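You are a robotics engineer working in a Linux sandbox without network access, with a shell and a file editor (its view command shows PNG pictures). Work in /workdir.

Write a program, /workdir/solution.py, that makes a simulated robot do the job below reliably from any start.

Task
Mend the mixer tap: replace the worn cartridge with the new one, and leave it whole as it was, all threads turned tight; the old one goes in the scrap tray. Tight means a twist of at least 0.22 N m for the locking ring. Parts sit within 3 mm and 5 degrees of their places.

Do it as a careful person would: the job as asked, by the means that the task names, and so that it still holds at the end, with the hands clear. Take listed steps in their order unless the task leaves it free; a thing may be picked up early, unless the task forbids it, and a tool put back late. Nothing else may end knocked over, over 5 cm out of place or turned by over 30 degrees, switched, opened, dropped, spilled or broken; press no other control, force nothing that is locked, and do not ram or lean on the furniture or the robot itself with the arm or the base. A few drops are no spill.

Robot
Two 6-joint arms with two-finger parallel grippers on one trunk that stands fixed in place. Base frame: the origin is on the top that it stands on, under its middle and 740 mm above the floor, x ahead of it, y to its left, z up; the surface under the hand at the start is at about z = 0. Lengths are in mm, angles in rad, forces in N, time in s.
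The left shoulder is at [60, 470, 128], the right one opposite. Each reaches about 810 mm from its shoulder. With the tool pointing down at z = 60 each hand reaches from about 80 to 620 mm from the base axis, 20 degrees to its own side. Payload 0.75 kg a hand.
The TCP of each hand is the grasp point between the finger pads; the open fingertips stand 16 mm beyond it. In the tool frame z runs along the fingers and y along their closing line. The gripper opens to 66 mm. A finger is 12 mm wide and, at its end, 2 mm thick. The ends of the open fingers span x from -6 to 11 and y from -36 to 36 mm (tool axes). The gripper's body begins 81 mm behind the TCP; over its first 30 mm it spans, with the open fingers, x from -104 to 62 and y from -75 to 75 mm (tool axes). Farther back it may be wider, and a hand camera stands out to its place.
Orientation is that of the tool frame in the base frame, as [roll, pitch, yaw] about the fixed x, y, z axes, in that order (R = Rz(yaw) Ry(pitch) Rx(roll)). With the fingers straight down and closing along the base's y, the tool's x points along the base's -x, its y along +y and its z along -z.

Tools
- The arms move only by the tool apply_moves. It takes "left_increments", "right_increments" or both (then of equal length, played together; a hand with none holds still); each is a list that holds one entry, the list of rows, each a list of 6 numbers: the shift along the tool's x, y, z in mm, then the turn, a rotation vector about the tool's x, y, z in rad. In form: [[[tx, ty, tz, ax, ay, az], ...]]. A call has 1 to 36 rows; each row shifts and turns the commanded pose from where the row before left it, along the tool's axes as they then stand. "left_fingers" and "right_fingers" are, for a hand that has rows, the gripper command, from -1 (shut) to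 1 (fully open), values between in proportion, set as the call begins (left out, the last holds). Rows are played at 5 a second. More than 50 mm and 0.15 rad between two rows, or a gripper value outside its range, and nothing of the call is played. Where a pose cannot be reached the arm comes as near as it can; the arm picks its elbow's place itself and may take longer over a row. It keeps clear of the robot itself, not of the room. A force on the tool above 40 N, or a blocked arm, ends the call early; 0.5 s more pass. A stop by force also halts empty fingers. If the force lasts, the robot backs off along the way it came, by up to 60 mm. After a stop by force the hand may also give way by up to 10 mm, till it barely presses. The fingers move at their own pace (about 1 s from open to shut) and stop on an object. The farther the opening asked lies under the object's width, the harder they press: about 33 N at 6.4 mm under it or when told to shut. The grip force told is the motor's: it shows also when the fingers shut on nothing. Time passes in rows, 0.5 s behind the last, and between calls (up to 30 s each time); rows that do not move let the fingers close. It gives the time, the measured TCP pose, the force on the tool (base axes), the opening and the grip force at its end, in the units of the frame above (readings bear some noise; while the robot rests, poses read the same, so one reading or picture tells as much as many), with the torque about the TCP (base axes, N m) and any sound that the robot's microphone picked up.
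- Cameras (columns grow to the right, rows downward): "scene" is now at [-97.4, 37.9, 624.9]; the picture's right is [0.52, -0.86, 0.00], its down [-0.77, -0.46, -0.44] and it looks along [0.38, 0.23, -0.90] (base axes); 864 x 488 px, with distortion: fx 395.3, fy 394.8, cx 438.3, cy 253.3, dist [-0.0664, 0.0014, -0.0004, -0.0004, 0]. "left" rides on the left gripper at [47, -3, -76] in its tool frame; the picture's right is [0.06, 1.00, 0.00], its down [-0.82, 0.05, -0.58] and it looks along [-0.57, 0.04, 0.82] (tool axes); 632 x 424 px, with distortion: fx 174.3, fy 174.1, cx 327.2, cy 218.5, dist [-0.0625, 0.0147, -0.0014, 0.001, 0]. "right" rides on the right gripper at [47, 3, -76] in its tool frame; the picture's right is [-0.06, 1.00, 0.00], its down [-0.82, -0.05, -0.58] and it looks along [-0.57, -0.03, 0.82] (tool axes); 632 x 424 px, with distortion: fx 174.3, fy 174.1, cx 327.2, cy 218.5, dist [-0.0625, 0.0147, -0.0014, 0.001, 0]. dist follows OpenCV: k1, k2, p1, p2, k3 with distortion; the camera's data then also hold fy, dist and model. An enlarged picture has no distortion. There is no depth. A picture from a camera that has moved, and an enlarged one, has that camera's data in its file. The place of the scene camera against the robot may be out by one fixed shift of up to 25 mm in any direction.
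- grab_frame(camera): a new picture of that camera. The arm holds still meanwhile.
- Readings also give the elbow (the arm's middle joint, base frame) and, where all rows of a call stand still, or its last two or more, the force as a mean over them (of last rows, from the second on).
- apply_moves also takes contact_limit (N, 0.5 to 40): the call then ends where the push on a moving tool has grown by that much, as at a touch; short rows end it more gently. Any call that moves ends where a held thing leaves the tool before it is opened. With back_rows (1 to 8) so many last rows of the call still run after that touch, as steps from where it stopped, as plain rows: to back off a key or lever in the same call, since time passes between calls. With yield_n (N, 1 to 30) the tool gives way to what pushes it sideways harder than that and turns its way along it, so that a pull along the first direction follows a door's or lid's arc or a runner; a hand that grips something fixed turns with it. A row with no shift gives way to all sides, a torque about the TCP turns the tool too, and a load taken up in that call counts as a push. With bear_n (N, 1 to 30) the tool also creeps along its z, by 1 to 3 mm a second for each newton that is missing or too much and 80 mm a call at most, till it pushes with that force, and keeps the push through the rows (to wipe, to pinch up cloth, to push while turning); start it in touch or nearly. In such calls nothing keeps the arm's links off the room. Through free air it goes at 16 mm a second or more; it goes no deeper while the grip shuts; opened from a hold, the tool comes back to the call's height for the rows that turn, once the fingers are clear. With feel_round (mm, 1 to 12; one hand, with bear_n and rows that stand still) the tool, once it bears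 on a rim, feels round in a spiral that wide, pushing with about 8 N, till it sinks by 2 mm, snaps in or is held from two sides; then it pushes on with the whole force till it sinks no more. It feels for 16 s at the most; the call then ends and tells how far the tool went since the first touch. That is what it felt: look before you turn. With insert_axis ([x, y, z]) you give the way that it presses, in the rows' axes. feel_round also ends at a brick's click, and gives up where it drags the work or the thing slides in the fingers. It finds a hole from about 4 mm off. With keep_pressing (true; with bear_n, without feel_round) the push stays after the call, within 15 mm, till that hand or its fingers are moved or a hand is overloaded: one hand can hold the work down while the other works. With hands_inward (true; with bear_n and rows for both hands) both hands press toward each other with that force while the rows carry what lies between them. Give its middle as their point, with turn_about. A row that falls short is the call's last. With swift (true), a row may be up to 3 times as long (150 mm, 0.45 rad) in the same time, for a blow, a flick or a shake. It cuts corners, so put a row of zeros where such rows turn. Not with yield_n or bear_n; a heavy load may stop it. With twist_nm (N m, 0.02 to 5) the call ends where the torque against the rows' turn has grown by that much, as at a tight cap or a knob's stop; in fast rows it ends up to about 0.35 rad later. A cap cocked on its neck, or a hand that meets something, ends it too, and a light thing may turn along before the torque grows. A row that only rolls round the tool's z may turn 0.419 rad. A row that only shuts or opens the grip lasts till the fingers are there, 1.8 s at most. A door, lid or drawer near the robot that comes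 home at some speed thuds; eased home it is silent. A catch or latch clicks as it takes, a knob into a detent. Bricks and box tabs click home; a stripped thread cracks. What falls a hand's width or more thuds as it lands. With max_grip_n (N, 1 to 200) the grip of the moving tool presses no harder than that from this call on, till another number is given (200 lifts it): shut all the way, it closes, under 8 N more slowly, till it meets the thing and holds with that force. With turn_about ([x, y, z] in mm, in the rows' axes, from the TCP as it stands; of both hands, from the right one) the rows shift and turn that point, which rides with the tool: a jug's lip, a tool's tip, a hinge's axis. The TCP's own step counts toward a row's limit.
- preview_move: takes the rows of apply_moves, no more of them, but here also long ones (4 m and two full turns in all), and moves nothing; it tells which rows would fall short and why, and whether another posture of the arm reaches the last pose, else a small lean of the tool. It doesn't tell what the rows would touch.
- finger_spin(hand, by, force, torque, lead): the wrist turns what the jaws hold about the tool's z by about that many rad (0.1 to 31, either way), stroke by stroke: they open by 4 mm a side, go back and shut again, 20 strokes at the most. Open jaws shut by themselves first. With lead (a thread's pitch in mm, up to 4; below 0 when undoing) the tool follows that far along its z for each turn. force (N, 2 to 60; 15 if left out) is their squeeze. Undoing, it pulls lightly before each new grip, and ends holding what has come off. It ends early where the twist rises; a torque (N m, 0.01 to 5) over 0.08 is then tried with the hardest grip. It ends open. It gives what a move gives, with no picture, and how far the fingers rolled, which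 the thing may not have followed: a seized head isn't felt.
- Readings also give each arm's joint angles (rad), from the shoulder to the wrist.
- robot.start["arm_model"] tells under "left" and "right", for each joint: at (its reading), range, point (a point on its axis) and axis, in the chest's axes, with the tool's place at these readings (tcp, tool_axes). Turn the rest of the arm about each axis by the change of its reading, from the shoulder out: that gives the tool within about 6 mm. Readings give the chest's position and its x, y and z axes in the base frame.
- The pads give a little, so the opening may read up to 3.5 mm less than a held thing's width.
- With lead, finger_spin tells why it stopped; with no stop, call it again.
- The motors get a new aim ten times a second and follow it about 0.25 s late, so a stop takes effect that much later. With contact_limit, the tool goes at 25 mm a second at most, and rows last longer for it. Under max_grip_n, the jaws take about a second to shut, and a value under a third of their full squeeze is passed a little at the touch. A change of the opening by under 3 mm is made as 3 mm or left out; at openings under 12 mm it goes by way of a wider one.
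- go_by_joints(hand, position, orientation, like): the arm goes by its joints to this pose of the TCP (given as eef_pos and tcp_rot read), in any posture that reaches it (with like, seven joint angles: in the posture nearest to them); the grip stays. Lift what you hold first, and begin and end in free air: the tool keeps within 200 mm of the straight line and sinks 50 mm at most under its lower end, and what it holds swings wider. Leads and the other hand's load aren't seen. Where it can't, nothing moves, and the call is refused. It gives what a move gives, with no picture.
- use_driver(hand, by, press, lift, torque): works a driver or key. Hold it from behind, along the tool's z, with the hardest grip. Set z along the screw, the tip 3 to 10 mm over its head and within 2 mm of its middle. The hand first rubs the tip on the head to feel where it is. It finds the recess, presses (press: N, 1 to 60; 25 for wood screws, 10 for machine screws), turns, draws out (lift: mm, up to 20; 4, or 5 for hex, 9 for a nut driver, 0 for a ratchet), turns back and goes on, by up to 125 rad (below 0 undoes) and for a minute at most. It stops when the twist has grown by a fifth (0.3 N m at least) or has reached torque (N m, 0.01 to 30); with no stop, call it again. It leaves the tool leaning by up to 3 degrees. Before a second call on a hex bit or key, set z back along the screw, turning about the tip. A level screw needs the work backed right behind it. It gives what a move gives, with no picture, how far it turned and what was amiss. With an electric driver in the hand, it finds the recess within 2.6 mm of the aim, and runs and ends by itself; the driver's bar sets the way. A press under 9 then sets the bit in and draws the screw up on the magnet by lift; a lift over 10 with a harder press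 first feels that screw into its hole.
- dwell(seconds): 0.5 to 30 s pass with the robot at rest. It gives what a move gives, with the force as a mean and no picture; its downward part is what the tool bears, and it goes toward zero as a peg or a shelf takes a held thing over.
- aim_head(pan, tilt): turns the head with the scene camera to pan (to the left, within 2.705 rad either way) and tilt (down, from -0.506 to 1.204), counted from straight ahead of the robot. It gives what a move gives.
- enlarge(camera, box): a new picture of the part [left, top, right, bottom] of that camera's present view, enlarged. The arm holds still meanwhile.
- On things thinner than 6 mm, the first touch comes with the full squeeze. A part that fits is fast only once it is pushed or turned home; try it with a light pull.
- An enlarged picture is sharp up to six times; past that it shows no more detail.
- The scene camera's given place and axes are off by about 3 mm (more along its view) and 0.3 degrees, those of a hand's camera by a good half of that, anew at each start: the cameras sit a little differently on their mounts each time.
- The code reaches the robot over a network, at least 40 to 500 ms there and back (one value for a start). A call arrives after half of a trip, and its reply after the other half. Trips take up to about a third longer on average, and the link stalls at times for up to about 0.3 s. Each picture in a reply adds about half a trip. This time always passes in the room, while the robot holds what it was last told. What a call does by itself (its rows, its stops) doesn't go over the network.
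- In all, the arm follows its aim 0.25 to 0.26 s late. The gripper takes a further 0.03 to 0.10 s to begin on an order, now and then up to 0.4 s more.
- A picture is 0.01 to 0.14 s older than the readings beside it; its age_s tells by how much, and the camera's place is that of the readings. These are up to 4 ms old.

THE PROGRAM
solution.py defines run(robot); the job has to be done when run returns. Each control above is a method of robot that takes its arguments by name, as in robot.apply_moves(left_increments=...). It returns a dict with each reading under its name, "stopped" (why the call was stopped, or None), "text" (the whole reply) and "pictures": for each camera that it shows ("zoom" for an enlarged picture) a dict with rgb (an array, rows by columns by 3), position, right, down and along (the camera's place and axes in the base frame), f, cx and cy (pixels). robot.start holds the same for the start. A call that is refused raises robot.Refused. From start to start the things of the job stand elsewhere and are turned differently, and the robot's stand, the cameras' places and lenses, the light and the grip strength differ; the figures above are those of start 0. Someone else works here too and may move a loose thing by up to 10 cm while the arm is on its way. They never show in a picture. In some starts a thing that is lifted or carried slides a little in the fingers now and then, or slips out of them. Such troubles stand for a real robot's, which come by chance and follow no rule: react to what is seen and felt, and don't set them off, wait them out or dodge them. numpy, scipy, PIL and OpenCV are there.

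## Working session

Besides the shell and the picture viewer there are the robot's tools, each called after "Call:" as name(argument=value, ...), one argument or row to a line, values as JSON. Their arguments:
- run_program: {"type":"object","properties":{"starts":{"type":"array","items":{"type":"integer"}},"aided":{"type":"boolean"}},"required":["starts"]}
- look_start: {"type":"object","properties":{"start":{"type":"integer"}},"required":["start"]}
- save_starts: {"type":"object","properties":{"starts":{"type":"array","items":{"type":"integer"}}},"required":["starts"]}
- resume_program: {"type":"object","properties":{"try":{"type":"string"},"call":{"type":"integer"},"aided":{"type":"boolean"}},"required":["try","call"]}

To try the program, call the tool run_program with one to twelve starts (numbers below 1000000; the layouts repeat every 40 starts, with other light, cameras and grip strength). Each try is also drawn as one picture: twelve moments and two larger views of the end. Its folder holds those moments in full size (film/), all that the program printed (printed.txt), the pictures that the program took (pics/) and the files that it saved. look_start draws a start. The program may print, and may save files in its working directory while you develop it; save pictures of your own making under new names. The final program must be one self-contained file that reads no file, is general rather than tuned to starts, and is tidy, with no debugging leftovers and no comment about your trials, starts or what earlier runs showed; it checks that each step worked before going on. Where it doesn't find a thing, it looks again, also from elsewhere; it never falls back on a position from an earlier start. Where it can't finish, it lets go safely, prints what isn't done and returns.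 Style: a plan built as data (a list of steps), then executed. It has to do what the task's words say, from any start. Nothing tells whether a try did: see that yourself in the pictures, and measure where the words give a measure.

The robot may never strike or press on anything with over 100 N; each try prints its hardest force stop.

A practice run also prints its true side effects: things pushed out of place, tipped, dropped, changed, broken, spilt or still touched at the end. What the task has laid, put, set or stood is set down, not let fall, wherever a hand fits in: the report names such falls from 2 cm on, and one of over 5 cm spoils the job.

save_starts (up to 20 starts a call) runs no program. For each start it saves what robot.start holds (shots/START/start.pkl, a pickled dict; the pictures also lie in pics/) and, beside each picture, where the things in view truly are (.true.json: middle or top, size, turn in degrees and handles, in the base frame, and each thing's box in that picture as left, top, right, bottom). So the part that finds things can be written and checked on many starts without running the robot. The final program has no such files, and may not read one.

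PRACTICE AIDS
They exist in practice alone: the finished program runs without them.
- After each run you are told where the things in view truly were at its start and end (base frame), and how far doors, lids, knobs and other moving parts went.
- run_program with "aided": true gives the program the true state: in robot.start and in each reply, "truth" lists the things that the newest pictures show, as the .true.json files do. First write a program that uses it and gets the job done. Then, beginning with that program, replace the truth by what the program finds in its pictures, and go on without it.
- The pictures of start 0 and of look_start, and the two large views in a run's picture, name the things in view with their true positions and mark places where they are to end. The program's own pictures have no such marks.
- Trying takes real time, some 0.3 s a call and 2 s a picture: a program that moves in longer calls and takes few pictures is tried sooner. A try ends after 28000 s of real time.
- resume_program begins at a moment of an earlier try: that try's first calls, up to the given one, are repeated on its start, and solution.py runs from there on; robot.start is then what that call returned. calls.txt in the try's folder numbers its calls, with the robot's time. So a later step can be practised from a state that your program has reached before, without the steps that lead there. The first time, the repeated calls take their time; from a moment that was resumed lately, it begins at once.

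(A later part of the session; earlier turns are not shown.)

```bash
cd /workdir; cat src/57_parts.py src/58_match.py src/59_fallen.py src/60_table.py
```

```text
# ---------------------------------------------------------------- the parts

class Part:
    """A part of the tap: where it sits, how it looks and how it is held.

    seat is the height of its foot on the tap and clear the lift that frees it from there.
    grip is the height at which it is held, and width what the fingers then read.
    drums are its solid pieces, rims and corners its round and straight edges, flanks the drums whose sides stand out
    against the ground, and faces circles on it with the colour they have.
    Once it has fallen over, it shows its sides and under_rims too, its cores have their colours
    from wherever they are seen, and it is held at its waist.
    """

    tilt_cost = 150                 # room, in mm per rad, that has to be gained by a slanting grip
    grip_yaws = np.radians(np.arange(0, 360, 15))
    corners, flanks = NO_EDGES, []
    attitudes = lattice(np.arange(0, 360, 10), [0], np.arange(0, 181, 15))      # yaw, pitch and roll, in degrees

    def __init__(self, name):
        self.name = name
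        self.landmarks = np.array([[0, 0, 0], [0, 0, self.height], 4 * np.array(self.middle) * [1, 0, 0]])
        self.balls = balls([0, 0, self.radius / 2], [0, 0, max(self.height - self.radius, self.radius / 2)], self.radius + 2)

    def grip_at(self, pose, yaw, tilt=0.0):
        """The tool's pose for holding the part where it stands; yaw is counted from the part's own."""
        return pose @ pointing_down([0, 0, self.grip], yaw) @ frame([0, 0, 0], rotation([0, tilt, 0]))

    def contour(self, eye):
        """The edges that the part may show to an eye on any side of it."""
        return joined(self.rims, self.under_rims, flank_lines(eye, self.sides))

    def tinted(self, view, pose):
        """Whether what stands at this pose has the part's tint, where a part of the same shape has another."""
        return True

    def blindness(self, yaw):
        """From 0 to 1, how badly the hand camera sees which way the part is turned in such a grip."""
        return 0.0

    def above(self, grip, gap):
        """The tool drawn back from a grip till the fingertips are that far over the part."""
        return backed(grip, self.height - self.grip + FINGERTIP + gap)

    def bounds(self, pose, margin):
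        """Points round the part, for enlarging a picture."""
        return placed(pose, np.vstack([around([0, 0, z], radius + margin) for radius, *ends in self.drums for z in ends]))


class Lever(Part):
    seat, height, radius, clear = 155, 45, 22.5, 34
    grip, width, opening, grip_yaws = 23, 43.2, 64, [np.pi, 0]
    drums = [(20.3, 0, 34.9)]
    rims = circles((20.6, 35))
    corners = lines(0.65, *([[x, side * y, 36.1] for x, y in [(-3.05, 0.3), (3.05, 0.3), (3.05, 5), (-3.05, 5), (-3.05, 0.3)]]
                          for side in (1, -1)))
    faces = {"grey": [(10, 35), (17, 35)]}
    middle, waist, sides = [25, 0, 25], 10, [(22.2, 0, 16), (21.3, 16, 33)]
    under_rims = circles((22.5, 0), (12.5, -0.2))
    arm = np.array([[22, 0, 29], [98, 0, 42.5]])
    cores = {"grey": np.vstack([circles((9, 10), (9, 25))[0][::4], np.linspace(*arm, 16)])}
    attitudes = lattice(np.arange(0, 360, 6), [-35, 3, 40], np.arange(0, 360, 45))

    def __init__(self, name):
        super().__init__(name)
        self.balls = np.vstack([self.balls, balls([20, 0, 32], [92, 0, 40], 11)])

    def contour(self, eye):
        aside = np.sign(np.cross(self.arm[1] - self.arm[0], eye - self.arm[0])) * [0, 7.5, 2.5]
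        tip = self.arm[1] + [aside, -aside]
        return joined(super().contour(eye), lines(1.6, self.arm + aside, self.arm - aside), lines(0.6, tip))


class Ring(Part):
    seat, height, radius, clear = 129, 25, 26.6, 60
    grip, width, opening = 21.5, 52, 66
    drums = [(26.3, 0, 22.6)]
    rims = circles((26.6, 0), (26.6, 22.7), (24.1, 25.2), (12.5, 25.2))
    faces = {"brass": [(18, 25.2), (25.4, 24), (26.6, 12)]}
    middle, waist, sides = [0, 0, 12.5], 12, [(26.6, 0, 22.7)]
    under_rims = circles((22.3, -0.2))
    cores = {"brass": circles((23, 12))[0][::4]}


class Cartridge(Part):
    seat, height, radius, clear = 112, 68, 20.5, 44
    grip, width, opening, tilt_cost = 60, 20.5, 40, 25
    drums = [(17.2, 0, 36.9), (10.7, 37, 48.9), (4.7, 49, 66.4)]
    flanks = [(17.5, 14, 36), (4.9, 51, 66)]
    middle, waist, sides = [0, 0, 30], 22, [(17.5, 1, 37), (11.05, 38, 49), (4.9, 50, 66)]
    under_rims = circles((17, 0))
    corners = lines(0.6, *([[x, side * y, 28] for x, y in [(-3.5, 17.4), (-3.5, 20.75), (3.5, 20.75), (3.5, 17.4)]]
                         for side in (1, -1)))

    def __init__(self, name, colour, band):
        super().__init__(name)
        self.rims = circles((17.5, band), (17.5, 37), (16.5, 38), (11.05, 38), (11.05, 49), (10, 50),
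                               (4.9, 50), (4.9, 66.5), (3.5, 68))
        self.faces = {colour: [(14, 38)], "brass": [(3.5, 54), (3.5, 61), (3.5, 67)]}
        self.cores = {colour: circles((9, 25))[0][::4], "brass": np.linspace([0, 0, 56], [0, 0, 66], 6)}

    def tinted(self, view, pose):
        shoulder = circles((14, 38))[0]
        shoulder = shoulder[~hidden(shoulder, (inverse(pose) @ view.pose)[:3, 3], self.drums)]
        tint = np.nanmedian(view.read(view.colours.redness + view.colours.yellowness, placed(pose, shoulder)))
        return tint < -0.55 if "blue" in self.faces else tint > -0.45

    def blindness(self, yaw):
        return np.cos(yaw) ** 2


MARK = np.array([[0, 0, HUB_TOP - Lever.seat]])
LEVER, RING = Lever("lever"), Ring("locking ring")
WORN, NEW = Cartridge("worn cartridge", "not_blue", 1), Cartridge("new cartridge", "blue", 12.5)


# ---------------------------------------------------------------- finding parts in pictures

GOOD_FIT = 0.58                     # the share of a part's outline that has to show in a picture


def nudged(pose, values):
    """A pose shifted and turned along its own axes."""
    return pose @ frame(values[:3], rotation(values[3:]))


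def moved(pose, shifts, turns, pivot):
    """Copies of a pose, each turned about a point and shifted."""
    poses = np.tile(pose, (len(shifts), 1, 1))
    turns = Rotation.from_rotvec(turns).as_matrix()
    poses[:, :3, :3] = turns @ pose[:3, :3]
    poses[:, :3, 3] = pivot + turns @ (pose[:3, 3] - pivot) + shifts
    return poses


class Match:
    """Lays the outline of a part over a picture."""

    def __init__(self, view, part):
        self.view, self.part = view, part
        self.mark = None            # the pixels of the lever's hot and cold mark
        self._steps = lru_cache(self._steps)
        log = np.log(view.rgb.astype(np.float32) + 12)
        self.channels = [log[..., 1], 1.5 * (log[..., 0] - log[..., 1]), 1.5 * (log[..., 1] - log[..., 2])]

    def grain(self, pose):
        """The size of a pixel at the part."""
        return length(placed(pose, [0, 0, self.part.height / 2]) - self.view.pose[:3, 3]) / self.view.focal[0]

    def _facing(self, pose, edges):
        """Those of the points, with their directions, that the part itself does not hide."""
        clear = ~hidden(edges[0], (inverse(pose) @ self.view.pose)[:3, 3], self.part.drums)
        return edges[0][clear], edges[1][clear]

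    def _round_edges(self, pose):
        return joined(self.part.rims, flank_lines((inverse(pose) @ self.view.pose)[:3, 3], self.part.flanks))

    def _visible(self, pose, edges):
        points, tangents = self._facing(pose, edges)
        clear = self.view.read(self.view.covered, placed(pose, points)) == 0
        return points[clear], tangents[clear]

    def _steps(self, blur):
        """The squares and the product of the picture's slopes along its rows and columns."""
        smooth = [cv2.GaussianBlur(channel, (0, 0), blur) for channel in self.channels]
        down, right = np.array([np.gradient(channel) for channel in smooth]).transpose(1, 0, 2, 3) * 2.5 * blur
        steps = np.dstack([(right * right).sum(0), (right * down).sum(0), (down * down).sum(0)])
        steps[self.view.covered > 0] = steps[[0, -1]] = steps[:, [0, -1]] = 0
        return steps

    def _worth(self, steps, points, tangents):
        """For each point, from -1 to 1, how well the picture shows an edge that runs its way."""
        pixels = self.view.pixels(points)
        x, y = np.moveaxis(unit(self.view.pixels(points + 0.1 * tangents) - pixels), -1, 0)
        column, row = np.moveaxis(np.clip(pixels.round().astype(int), 0, self.view.size - 1), -1, 0)
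        xx, xy, yy = np.moveaxis(steps[row, column], -1, 0)
        across, along = np.sqrt(np.abs([xx * y * y - 2 * xy * x * y + yy * x * x, xx * x * x + 2 * xy * x * y + yy * y * y]))
        return (across - along) / (across + along + 0.15)

    def roundness(self, pose, poses, step):
        """How well the round edges fit at each of these poses, which lie near pose and about step apart."""
        points, tangents = (values[::3] for values in self._facing(pose, self._round_edges(pose)))
        steps = self._steps(max(1.0, 0.5 * step / self.grain(pose)))
        return np.concatenate([self._worth(steps, each_placed(batch, points), tangents @ batch[:, :3, :3].swapaxes(1, 2)).mean(1)
                               for batch in np.array_split(poses, len(poses) // 2000 + 1)])

    def likeness(self, pose, poses):
        """For each of these poses near pose, the share of the part's least fitting face that has its colour."""
        eye, shares = (inverse(pose) @ self.view.pose)[:3, 3], []
        for colour, sizes in self.part.faces.items():
            points = circles(*sizes)[0][::4]
            points = points[~hidden(points, eye, [drum for drum in self.part.drums if drum[1] > sizes[0][1] - 2])]
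            pixels = self.view.pixels(each_placed(poses, points))
            open_to_view = sample(self.view.covered, pixels) == 0
            right = open_to_view & (sample(getattr(self.view.colours, colour), pixels) > 0.5)
            shares.append(right.sum(1) / np.maximum(open_to_view.sum(1), 0.3 * len(points)))
        return np.min(shares, axis=0)

    def best_place(self, pose, axes, reaches):
        """The pose at which the round edges fit best, searched from coarse to fine.

        The reaches are: along the first and the second of the axes, along the line of sight, and round the second axis.
        """
        middle, units = placed(pose, [0, 0, 0.7 * self.part.height]), np.array([1, 1, 2.5, 0.035])
        ways = np.array([axes[:3, 0], axes[:3, 1], unit(middle - self.view.pose[:3, 3])])
        values = lattice(*(span(reach, 2) for reach in reaches / units))
        for step in (2, 1, 0.5):
            poses = moved(pose, (values * units)[:, :3] @ ways, (values * units)[:, 3:] * ways[1], middle)
            scores = self.roundness(pose, poses, step) + 0.4 * self.likeness(pose, poses)
            if self.mark is not None:
                off = length(self.view.pixels(each_placed(poses, MARK))[:, 0] - self.mark.mean(0))
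                scores -= 0.2 * off * self.grain(pose) / step
            near = lattice(*([-0.5, 0, 0.5] if reach else [0] for reach in reaches)) * step
            values = np.unique((values[np.argsort(-scores)[:50], None] + near).reshape(-1, 4), axis=0)
        return poses[scores.argmax()]

    def best_turn(self, pose, reach, doubt=0.0):
        """The pose turned about its axis so that the straight edges fit best."""
        if self.mark is not None:
            seen = mark_pose(self.view, self.mark, placed(pose, MARK)[0, 2])
            return pose @ upright([0, 0, 0], yaw_of(seen) - yaw_of(pose))
        steps, best = self._steps(max(1.0, 0.25 / self.grain(pose))), (-np.inf, pose)
        for yaw in span(reach, 0.02) if len(self.part.corners[0]) else []:
            turned = pose @ upright([0, 0, 0], yaw)
            points, tangents = self._visible(turned, self.part.corners)
            worth = self._worth(steps, placed(turned, points), tangents @ turned[:3, :3].T).sum() / np.sqrt(len(points) + 10)
            best = max(best, (worth - doubt * abs(yaw), turned), key=lambda option: option[0])
        return best[1]

    def refine(self, pose, spread):
        """The pose that fits best, about spread away along the part's axes, and the share of the outline that it explains."""
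        def misses(values):
            return edges.misses(inverse(nudged(pose, values)) @ self.view.pose)

        values = np.zeros(6)
        outline = joined(self._round_edges(pose), self.part.corners)
        for reach in np.maximum(np.array([1.0, 0.6, 0.4]) / self.grain(pose), 2).round():
            points, tangents = self._visible(nudged(pose, values), outline)
            if len(points) < 50:
                return pose, 0.0
            edges = Edges(self.view, inverse(nudged(pose, values)) @ self.view.pose, points, tangents, self.channels, reach, 0.06)
            values = robust_fit(misses, values, np.array(spread, float), reach / 3)
        return nudged(pose, values), np.sum(np.abs(misses(values)) < max(1.0, 0.25 / self.grain(pose))) / len(points)

    def candidates(self, near, reach, count):
        """The places within reach of a pose that look most like the part standing there."""
        step = max(2.5, 2 * self.grain(near))
        shifts = lattice(span(reach, step), span(reach, step), [0])
        poses = moved(near, shifts, 0 * shifts, 0)
        scores = self.likeness(near, poses) + 1.5 * self.roundness(near, poses, step)
        for _ in range(count):
            best = poses[scores.argmax()]
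            scores[length(poses[:, :3, 3] - best[:3, 3]) < 25] = -np.inf
            yield best

    def standing(self, pose, reach, rise, lean=0.01):
        """The part's pose if it stands upright within reach of this one and within rise of its height; else None."""
        if self.part is LEVER:
            top = placed(pose, MARK)[0]
            self.mark = find_mark(self.view, top, reach + rise + 15)
            if self.mark is None:
                return None
            pose, reach = frame(mark_pose(self.view, self.mark, top[2])[:3, 3] - top) @ pose, 1
        pose = self.best_place(pose, np.eye(4), [reach, reach, 1.2 * rise, 0])
        pose, share = self.refine(self.best_turn(pose, np.pi / 2), [3, 3, 3, lean, lean, 0.1])
        return pose if share > GOOD_FIT and self.part.tinted(self.view, pose) else None

    def in_fingers(self, tool, held):
        """The part's pose if the fingers hold it about like this; it may have slid and swung between them."""
        pose = tool @ held
        if self.part is LEVER:
            self.mark = find_mark(self.view, placed(pose, MARK)[0], 25)
        poses = [pose, self.best_place(pose, tool, [14, 2, 15, 0.36])]
        turn = 0.3 * (self.part.blindness(yaw_of(held)) < 0.7)
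        fits = [self.refine(self.best_turn(pose, turn, 5), [3, 3, 3, 0.03, 0.03, 0.05]) for pose in poses]
        pose, share = max(fits, key=lambda fit: fit[1])
        return pose if share > GOOD_FIT else None


class FallenMatch(Match):
    """Lays the outline of a part that may lie any way up over a picture."""

    def _contour(self, pose):
        return (values[::3] for values in self._facing(pose, self.part.contour((inverse(pose) @ self.view.pose)[:3, 3])))

    def guesses(self, place, reach, count):
        """Of all attitudes with the part's middle within reach of a place, the poses that fit best."""
        view, grain = self.view, self.grain(frame(place))
        xx, xy, yy = np.moveaxis(self._steps(1.2 / grain), -1, 0)
        margin = int(reach / grain) + 1
        edges = np.pad(np.complex64((yy - xx - 2j * xy) / (xx + yy + 0.01)), margin)    # with twice their direction as phase
        shifts, stride = (lattice(span(reach, 2), span(reach, 2)) / grain).astype(int), [1, edges.shape[1]]
        poses, scores = [], []
        for axes in Rotation.from_euler("ZYX", self.part.attitudes, degrees=True).as_matrix():
            pose = frame(place - axes @ self.part.middle, axes)
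            points, tangents = self._contour(pose)
            pixels = view.pixels(placed(pose, points))
            along = np.complex64(unit(view.pixels(placed(pose, points + 0.1 * tangents)) - pixels) @ [1, -1j])
            cells = (np.clip(pixels.round().astype(int), 0, view.size - 1) + margin) @ stride
            worth = (edges.take(cells + (shifts @ stride)[:, None]) @ along ** 2).real
            poses.append(frame(view.on_level(view.pixels(place) + shifts[worth.argmax()], place[2])[0] - place) @ pose)
            scores.append(worth.max() / len(points) + 0.3 * self.colouring(poses[-1][None])[0])
        marks, scores = each_placed(np.array(poses), self.part.landmarks), np.array(scores)
        for _ in range(count):
            yield poses[scores.argmax()]
            scores[length(marks - marks[scores.argmax()]).max(1) < 20] = -np.inf

    def colouring(self, poses):
        """For each pose, the share of the least fitting of the part's cores that has its colour."""
        cells = {colour: np.clip(self.view.pixels(each_placed(poses, points)).astype(int), 0, self.view.size - 1)
                 for colour, points in self.part.cores.items()}
        return np.min([getattr(self.view.colours, colour)[at[..., 1], at[..., 0]].mean(1) for colour, at in cells.items()], axis=0)

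    def fits(self, pose, poses, step):
        """How well the part fits at each of these poses, which lie near pose and about step apart."""
        points, tangents = self._contour(pose)
        steps = self._steps(max(1.0, round(0.5 * step / self.grain(pose))))
        worth = self._worth(steps, each_placed(poses, points), tangents @ poses[:, :3, :3].swapaxes(1, 2))
        return worth.mean(1) + 0.2 * self.colouring(poses)


def improved(matches, pose, steps, turn=0.04):
    """How well a fallen part fits some pictures after a random search round a pose, and its pose then."""
    chance = np.random.default_rng(0)
    for step in np.repeat(steps, 3):
        middle, noise = placed(pose, matches[0].part.middle), chance.normal(0, step, (300, 7)) * chance.random((300, 1))
        shifts = noise[:, :3] + 3 * noise[:, 6:] * unit(middle - matches[0].view.pose[:3, 3])
        poses = moved(pose, shifts, noise[:, 3:6] * turn, middle)
        scores = np.mean([match.fits(pose, poses, step) for match in matches], axis=0)
        pose = poses[scores.argmax()]
    return scores.max(), pose


# ---------------------------------------------------------------- keeping clear

TAP_BALLS = np.vstack([balls([0, 0, 60], [0, 0, 165], 26), balls([0, 0, 75], [192, 0, 124], 12),
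                       balls([192, 0, 124], [192, 0, 102], 11)]
                      + [balls([-65, y, 20], [65, y, 20], 26) for y in range(-55, 56, 22)])
POST_BALLS = np.vstack([balls([0, 0, 0], [0, 0, 35], 45), balls([0, 0, 40], [-160, 0, 560], 30)])
TRAY = np.array([70.0, 50.0])       # half sizes
TRAY_FLOOR, TRAY_RIM = 4.0, 24.0


def clearance(tool, opening, obstacles):
    """The least gap between the obstacles and the hand, on its way along its axis to this pose."""
    x, y, z = placed(inverse(tool), obstacles[:, :3]).T
    back = np.clip(FINGERTIP - z, 0, 97)
    fingers = [np.maximum(-2 - 0.17 * back - x, x - 9 - 0.21 * back), np.abs(y) - opening / 2 - 3 - 0.41 * back, z - FINGERTIP]
    body = [np.maximum(-104 - x, x - 62), np.abs(y) - 75, z + 81]
    camera = [np.abs(x - 47) - 20, np.abs(y) - 22, z + 58]
    boxes = np.array([fingers, body, camera]).transpose(0, 2, 1)
    return (length(np.maximum(boxes, 0)) + np.minimum(boxes.max(2), 0) - obstacles[:, 3]).min()


def rod_clearance(middle, direction, radius, obstacles):
    """The least gap between the obstacles and a thing that is drawn away in this direction."""
    offsets = obstacles[:, :3] - middle
    return (length(offsets - np.maximum(offsets @ direction, 0)[:, None] * direction) - obstacles[:, 3] - radius).min()


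class Table:
    """Where the table top is bare, and how high the unknown things on it may stand."""

    def __init__(self, views, tap):
        self.plan, self.bare, self.first = Plan([250, 0], 650, 5, 0), 0, views
        self.update(views)
        low = cv2.dilate(self._seen(views, "red", "blue"), np.ones((7, 7)))
        near_tap = np.all(np.abs(placed(inverse(tap), self.plan.points)[..., :2]) < BLOCK + 30, axis=2)
        regions = cv2.connectedComponents(low | (self.bare > 0) | near_tap)[1]
        unknown = (regions != regions[near_tap][0]).astype(np.uint8)
        height = np.minimum(2.75 * cv2.distanceTransform(unknown, cv2.DIST_L2, 5) * self.plan.cell, 270)
        slopes = (height > 40) & (cv2.erode(height, np.ones((5, 5))) < 270)
        tops = np.dstack([self.plan.points[..., :2], height, np.full(height.shape, 4.0)])
        self.unknown = tops[::2, ::2][slopes[::2, ::2]]
        self.fixed = np.vstack([self.unknown, POST_BALLS, balls_at(tap, TAP_BALLS)])

    def _seen(self, views, *colours):
        """Where one of the pictures shows one of these colours."""
        maps = [self.plan.map(view, getattr(view.colours, colour)) for view, colour in product(views, colours)]
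        return (np.max(maps, axis=0) > 0.5).astype(np.uint8)

    def update(self, views):
        """Take in new pictures. Where an arm hides the table, what was seen before holds."""
        arm = cv2.dilate(cv2.erode(self._seen(views, "dark", "grey"), np.ones((13, 13))), np.ones((25, 25)))
        bare = self._seen(views, "wood") | arm & (self.bare > 0)
        self.bare = cv2.distanceTransform(cv2.morphologyEx(bare, cv2.MORPH_CLOSE, np.ones((5, 5))), cv2.DIST_L2, 5) * self.plan.cell

    def room(self, places):
        """How far these places are from the nearest spot that is not bare table."""
        return np.nan_to_num(sample(self.bare, (places[..., :2] - self.plan.points[0, 0, :2]) / self.plan.cell))

    def passable(self, start, end):
        """Whether a thing can be carried straight from one place to the other."""
        tall = self.unknown[self.unknown[:, 2] > 140, :2]
        return all(length(tall - place).min(initial=1e3) > 70 for place in np.linspace(start[:2], end[:2], 15))


def find_tray(view, near, reach):
    """The pose of the red tray within reach of a pose, or None. The picture may show only a part of it."""
    red = (view.colours.redness > 0.27) & (view.colours.yellowness < 0.12) & (view.covered == 0)
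    for blob in blobs(red, 150)[:4]:
        plan = Plan(np.median(view.on_level(blob[::7], TRAY_RIM), axis=0), 170, 3, TRAY_RIM)
        votes = plan.map(view, (1.0 - view.covered) * (2.0 * red - 1))
        pose, _ = plan.best_rectangle(votes, -0.6 * votes, TRAY, 15, np.radians(np.arange(0, 180, 5)))
        inside = votes[np.all(np.abs(placed(inverse(pose), plan.points)[..., :2]) < TRAY, axis=2)]
        if np.sum(inside > 0) > 0.8 * max(np.sum(inside != 0), 0.3 * len(inside)) and length((pose - near)[:2, 3]) < reach:
            return at_height(pose, TRAY_FLOOR)
    return None
```

```bash
cd /workdir; sed -n 1,290p src/70_job.py
```

```text
# ---------------------------------------------------------------- the job

TRAVEL = 232.0                      # height of the tool between places
TILTS = [0.0, 0.17, -0.17, 0.34, -0.34, 0.5, -0.5]
PITCH = 2.0 / (2 * np.pi)           # of the ring's thread, per rad
THREAD = 6.0                        # the ring's way from the start of the thread to its seat
STROKE = 2.7                        # the last joint turns this far to either side on the ring
TIGHT = 0.48                        # N m as read: 0.22, the wrist's own friction and a margin


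def best_first(options):
    """The things in pairs of a score and a thing, from the highest score down."""
    return [thing for _, thing in sorted(options, key=lambda option: -option[0])]


class Job:
    def __init__(self, robot):
        self.head = Head(robot)
        self.hands = [Hand(robot, side) for side in ("left", "right")]
        self.hand = None            # the one that works at the tap
        self.tap = self.table = self.tray = None
        self.places = {}            # where the parts that are off the tap were last seen

    def seat(self, part):
        return raised(self.tap, part.seat)

    def other(self, hand):
        return self.hands[hand is self.hands[0]]

    # -- looking

    def spot(self, eye, part, near, reach):
        """The pose of a part that stands within reach of a place, as one camera sees it from where it is; or None."""
        rise, lean = (9, 0.01) if eye is self.hand else (24, 0.05)
        whole = eye.look() if reach > 150 else eye.look(part.bounds(near, reach))
        for guess in Match(whole, part).candidates(near, reach, 3):
            pose = Match(eye.look(part.bounds(guess, 25)), part).standing(guess, 8, rise, lean)
            if pose is not None:
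                return pose
        return None

    def lookouts(self, hand, part):
        """Poses of the hand from which a part may be seen, each with a place and a reach to search."""
        if part in self.places:
            near = self.places[part]
            for grip in islice(self.grips(hand, part, near), 1):
                yield backed(grip, TRAVEL - 20 - grip[2, 3]), at_height(near, 0), 125
        seen = self.spot(self.head, part, self.tap, 450)
        places = [pose[:3, 3] for pose in (seen, self.places.get(part)) if pose is not None]
        for place in places + [self.tap[:3, 3], *around(self.tap[:3, 3], 200)[::2]]:
            toward = place[:2] - hand.chain.shoulder
            nearest = hand.chain.shoulder + unit(toward) * np.clip(length(toward), 230, 520)
            for wrist in (np.pi - 0.3, 1, -1):
                tool = pointing_down([*nearest, TRAVEL], hand.yaw_for(nearest, wrist))
                if clearance(tool, 66, self.table.fixed) > 10 and length(nearest - POST) > 150:
                    yield tool, upright([*place[:2], 0]), 220
        for wrist in (0, 2.1, -2.1):
            yield pointing_down([*self.tap[:2, 3], TRAVEL], hand.yaw_for(self.tap[:2, 3], wrist)), raised(self.tap, BLOCK_TOP), 90

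    def search(self, hand, part):
        for tool, near, reach in self.lookouts(hand, part):
            hand.travel(tool, TRAVEL)
            pose = self.spot(hand, part, near, reach)
            if pose is not None:
                self.places[part] = pose if hand is self.hand or near[2, 3] > 0 else hand.level_by(pose)
                return
        raise Trouble("the %s is not to be found" % part.name)

    def see_on_tap(self, part, wrist=None):
        """The pose of a part on the tap in the frame of its seat, or None. With a wrist angle, the hand goes there first."""
        hand, seat = self.hand, self.seat(part)
        for change in (0, 1.0):
            if wrist is not None or change:
                wrist = hand.angles[5] if wrist is None else wrist
                tool = part.grip_at(seat, self.yaw_on_tap(wrist - change * np.sign(wrist + 0.01)))
                hand.travel(part.above(tool, 12), TRAVEL if length((hand.tool - seat)[:2, 3]) > 15 else 0)
            pose = Match(hand.look(part.bounds(raised(seat, 8), 18)), part).standing(raised(seat, 9), 3, 15)
            if pose is not None:
                return inverse(seat) @ pose
        return None

    def is_on_tap(self, part):
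        """Whether a part is on the tap. If it left the fingers there, this is looked at."""
        if part not in self.places:
            return True
        if self.hand.part is part or length((self.places[part] - self.tap)[:2, 3]) > 40:
            return False
        self.use(self.hand)
        self.hand.fingers(part.opening)
        self.hand.travel(pointing_down([*self.tap[:2, 3], TRAVEL + 5], self.hand.yaw_for(self.tap[:2, 3], 0)), TRAVEL)
        if self.see_on_tap(part) is None:
            return False
        del self.places[part]
        return True

    def is_seated(self, part, play):
        """Whether a part is seen on the tap, the right way round and no more than play over its seat."""
        seen = self.see_on_tap(part, None if length((self.hand.tool - self.tap)[:2, 3]) < 15 else 0)
        if seen is None:
            self.places[part] = self.tap
            return False
        return seen[2, 3] < play and (part is not LEVER or abs(yaw_of(seen)) < 0.065)

    def check_hold(self, hand):
        """Measure how the part lies in the fingers now. False if that cannot be seen."""
        part = hand.part
        for margin in (12, 30):
            pose = Match(hand.look(part.bounds(hand.tool @ hand.held, margin)), part).in_fingers(hand.tool, hand.held)
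            if pose is not None:
                hand.held = inverse(hand.tool) @ pose
                return True
            if hand.fingers(0) < 4:
                raise Trouble("the %s slipped out" % part.name)
        return False

    def see_tray(self, views):
        for view in views:
            tray = find_tray(view, self.tap, 600) if self.tray is None else find_tray(view, self.tray, 160)
            if tray is not None:
                self.tray = tray
                return True
        return False

    def see_tray_under(self, hand):
        view = hand.look()
        if hand.part is not None:
            view.cover(hand.part.bounds(hand.tool @ hand.held, 4))
        return self.see_tray([view])

    # -- choosing

    def obstacles(self, but):
        loose = [balls_at(pose, part.balls) for part, pose in self.places.items() if part is not but]
        return np.vstack([self.table.fixed, *loose])

    def grips(self, hand, part, pose):
        """The tool poses in which the hand can take a part from where it stands, the best first."""
        obstacles, found = self.obstacles(part), []
        obstacles = obstacles[(length(obstacles[:, :2] - pose[:2, 3]) < 260) & (obstacles[:, 2] > pose[2, 3] - 15)]
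        obstacles = np.vstack([obstacles, [0, 0, -1e3, 0]])
        for tilt in TILTS:
            for yaw in part.grip_yaws:
                grip = part.grip_at(pose, yaw, tilt)
                gap = min(clearance(grip, part.opening, obstacles), 22,
                          10 + rod_clearance(placed(pose, [0, 0, 2 * part.radius]), -grip[:3, 2], part.radius, obstacles))
                wrist = wrapped(yaw_of(grip) - hand.yaw_for(grip[:2, 3], 0))
                if gap > 0 and abs(wrist) < 2.95:
                    found.append((gap - part.tilt_cost * abs(tilt) - abs(wrist) - 6 * part.blindness(yaw), grip))
        return (grip for grip in best_first(found) if hand.gets_to(grip, TRAVEL))

    def can_take(self, hand, part):
        self.use(hand)
        return next(self.grips(hand, part, self.places[part]), None) is not None

    def parking(self, part, hands):
        """Free places on the table that these hands reach, the best first."""
        self.table.update(self.head.survey())
        places = self.table.plan.points[::4, ::4].reshape(-1, 3)
        room = np.minimum(self.table.room(places), cKDTree(self.obstacles(part)[:, :2]).query(places[:, :2])[0] - 25)
        score = np.minimum(room, 95) - 0.1 * length(places - self.tap[:3, 3]) - 0.3 * np.maximum(200 - length(places[:, :2] - POST), 0)
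        for hand in hands:
            distance = length(places[:, :2] - hand.chain.shoulder)
            score -= 0.2 * np.maximum(distance - 430, 0) + 1e3 * ((distance < 220) | (distance > 560) | (room < 45))
        return (places[k] for k in np.argsort(-score)[:60] if score[k] > -500 and self.table.passable(places[k], self.tap[:3, 3]))

    def tray_places(self):
        """Places on the tray's floor, from its middle outward."""
        return placed(self.tray, sorted(([x, y, 0] for x in span(30, 15) for y in span(12, 12)), key=length))

    def in_tray(self, pose, margin):
        return bool(np.all(np.abs((inverse(self.tray) @ pose)[:2, 3]) < TRAY - margin))

    def stance(self, hand, part, held, places):
        """The best pose for standing a part, held like this, at the first of these places that has room for it."""
        obstacles = self.obstacles(part)
        nearest = cKDTree(obstacles[:, :2])
        for least, place in product((12, 3), places):
            found = []
            for wrist in np.arange(-2.4, 2.5, 0.4):
                pose = upright(place, hand.yaw_for(place, wrist) - yaw_of(inverse(held)))
                tool, own = pose @ inverse(held), balls_at(pose, part.balls)
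                gap = min(clearance(tool, part.opening, obstacles), rod_clearance(place, [0, 0, 1], part.radius, obstacles) + 4, 40)
                if place[2] == 0:
                    gap = min(gap, (self.table.room(own) - own[:, 3]).min(), (nearest.query(own[:, :2])[0] - own[:, 3] - 25).min())
                if gap > least:
                    found.append((gap - 2 * abs(wrist - hand.angles[5]) - abs(wrist), pose))
            for pose in best_first(found):
                if hand.gets_to(pose @ inverse(held), TRAVEL):
                    return pose
        return None

    def yaw_on_tap(self, wrist):
        """The tool's yaw against the tap when the last joint stands at wrist."""
        return self.hand.yaw_for(self.tap[:2, 3], wrist) - yaw_of(self.tap)

    # -- handling

    def withdraw(self, hand):
        if length((hand.home - hand.tool)[:3, 3]) > 60:
            hand.travel(hand.home, TRAVEL + 10)

    def use(self, hand):
        """Get a hand ready for work, with the other one out of its way."""
        self.withdraw(self.other(hand))
        if not hand.measured:
            Calibration(hand).add_fingers(hand.look(finger_edges(hand.width)[0]))

    def grasp(self, hand, part, pose, grip):
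        """From just above a part at a pose, go down to a grip and shut the fingers."""
        hand.settle(part.above(grip, 8), 0.8)
        if hand.lower(grip, 4, slanting=True):
            if hand.tool[2, 3] > grip[2, 3] + 5:
                raise Trouble("the fingers met something at the %s" % part.name)
            grip = at_height(grip, hand.tool[2, 3] + 2)
        for _ in range(4):
            hand.settle(grip, 0.8, 1.3)
            excess = hand.fingers(0) - part.width
            if abs(excess) < 2.5:
                hand.held = inverse(hand.tool) @ pose
                return
            if hand.width < 4:
                break
            hand.fingers(part.opening)
            grip = backed(grip, 2 * np.sign(excess))        # the parts are wider toward the foot
        raise Trouble("the fingers missed the %s" % part.name)

    def let_go(self, hand, part):
        hand.fingers(part.opening)
        hand.part = None
        hand.move(part.above(hand.tool, 12), 6)

    def carry(self, hand, pose):
        """Take the carried part to a pose, and see there how it lies in the fingers."""
        hand.travel(pose @ inverse(hand.held), TRAVEL + max(0, hand.held[2, 3] - 62))
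        return self.check_hold(hand)

    def set_down(self, hand, pose):
        """Stand the carried part, which hangs over a pose, there."""
        part = hand.part
        hand.move(raised(pose, 12) @ inverse(hand.held), 6)
        hand.settle(raised(pose, 10) @ inverse(hand.held), 1.5, 3)
        if not hand.lower(raised(pose, -12) @ inverse(hand.held), 2) or (hand.tool @ hand.held)[2, 3] > pose[2, 3] + 8:
            raise Trouble("the %s did not come down on its foot" % part.name)
        hand.press(0)
        self.places[part] = upright([*(hand.tool @ hand.held)[:2, 3], pose[2, 3]], yaw_of(hand.tool @ hand.held))
        self.let_go(hand, part)

    def put_aside(self, hand, hands):
        pose = self.stance(hand, hand.part, hand.held, self.parking(hand.part, hands))
        if pose is None:
            raise Trouble("there is no room for the %s" % hand.part.name)
        self.carry(hand, raised(pose, 30))
        self.set_down(hand, pose)

    def pick(self, hand, part):
        """Find a part and lift it. False if it has to be looked for again or stands out of this hand's reach."""
        self.use(hand)
        hand.fingers(part.opening)
        self.search(hand, part)
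        pose = self.places[part]
        grip = next(self.grips(hand, part, pose), None)
        if grip is None:
            return False
        high = backed(grip, TRAVEL - 20 - grip[2, 3])
        hand.travel(high, 0 if length((high - hand.tool)[:2, 3]) < 20 else TRAVEL)
        hand.move(part.above(grip, 16))
        seen = Match(hand.look(part.bounds(pose, 18)), part).standing(pose, 9, 6, 0.01 if hand is self.hand else 0.03)
        if seen is None:
            hand.move(high)
            return False
        self.places[part] = seen
        turn = wrapped(yaw_of(seen) - yaw_of(pose)) if part is LEVER else 0
        self.grasp(hand, part, seen, upright(seen[:3, 3], turn) @ frame(-pose[:3, 3]) @ grip)
        hand.part = part
        hand.move(backed(hand.tool, 8), 3)
        hand.move(backed(hand.tool, 30 if abs(grip[2, 2]) > 0.995 else 110))
        self.check_hold(hand)
        return True

    def fetch(self, hand, part):
        """Get a part into this hand from wherever it is, by way of the other hand if need be."""
        other = self.other(hand)
        for _ in range(8):
            if hand.part is part:
                return
            if other.part is part:
                self.put_aside(other, self.hands)
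            elif self.is_on_tap(part):
                self.take_off(part)
            elif not self.can_take(hand, part) and self.can_take(other, part):
```

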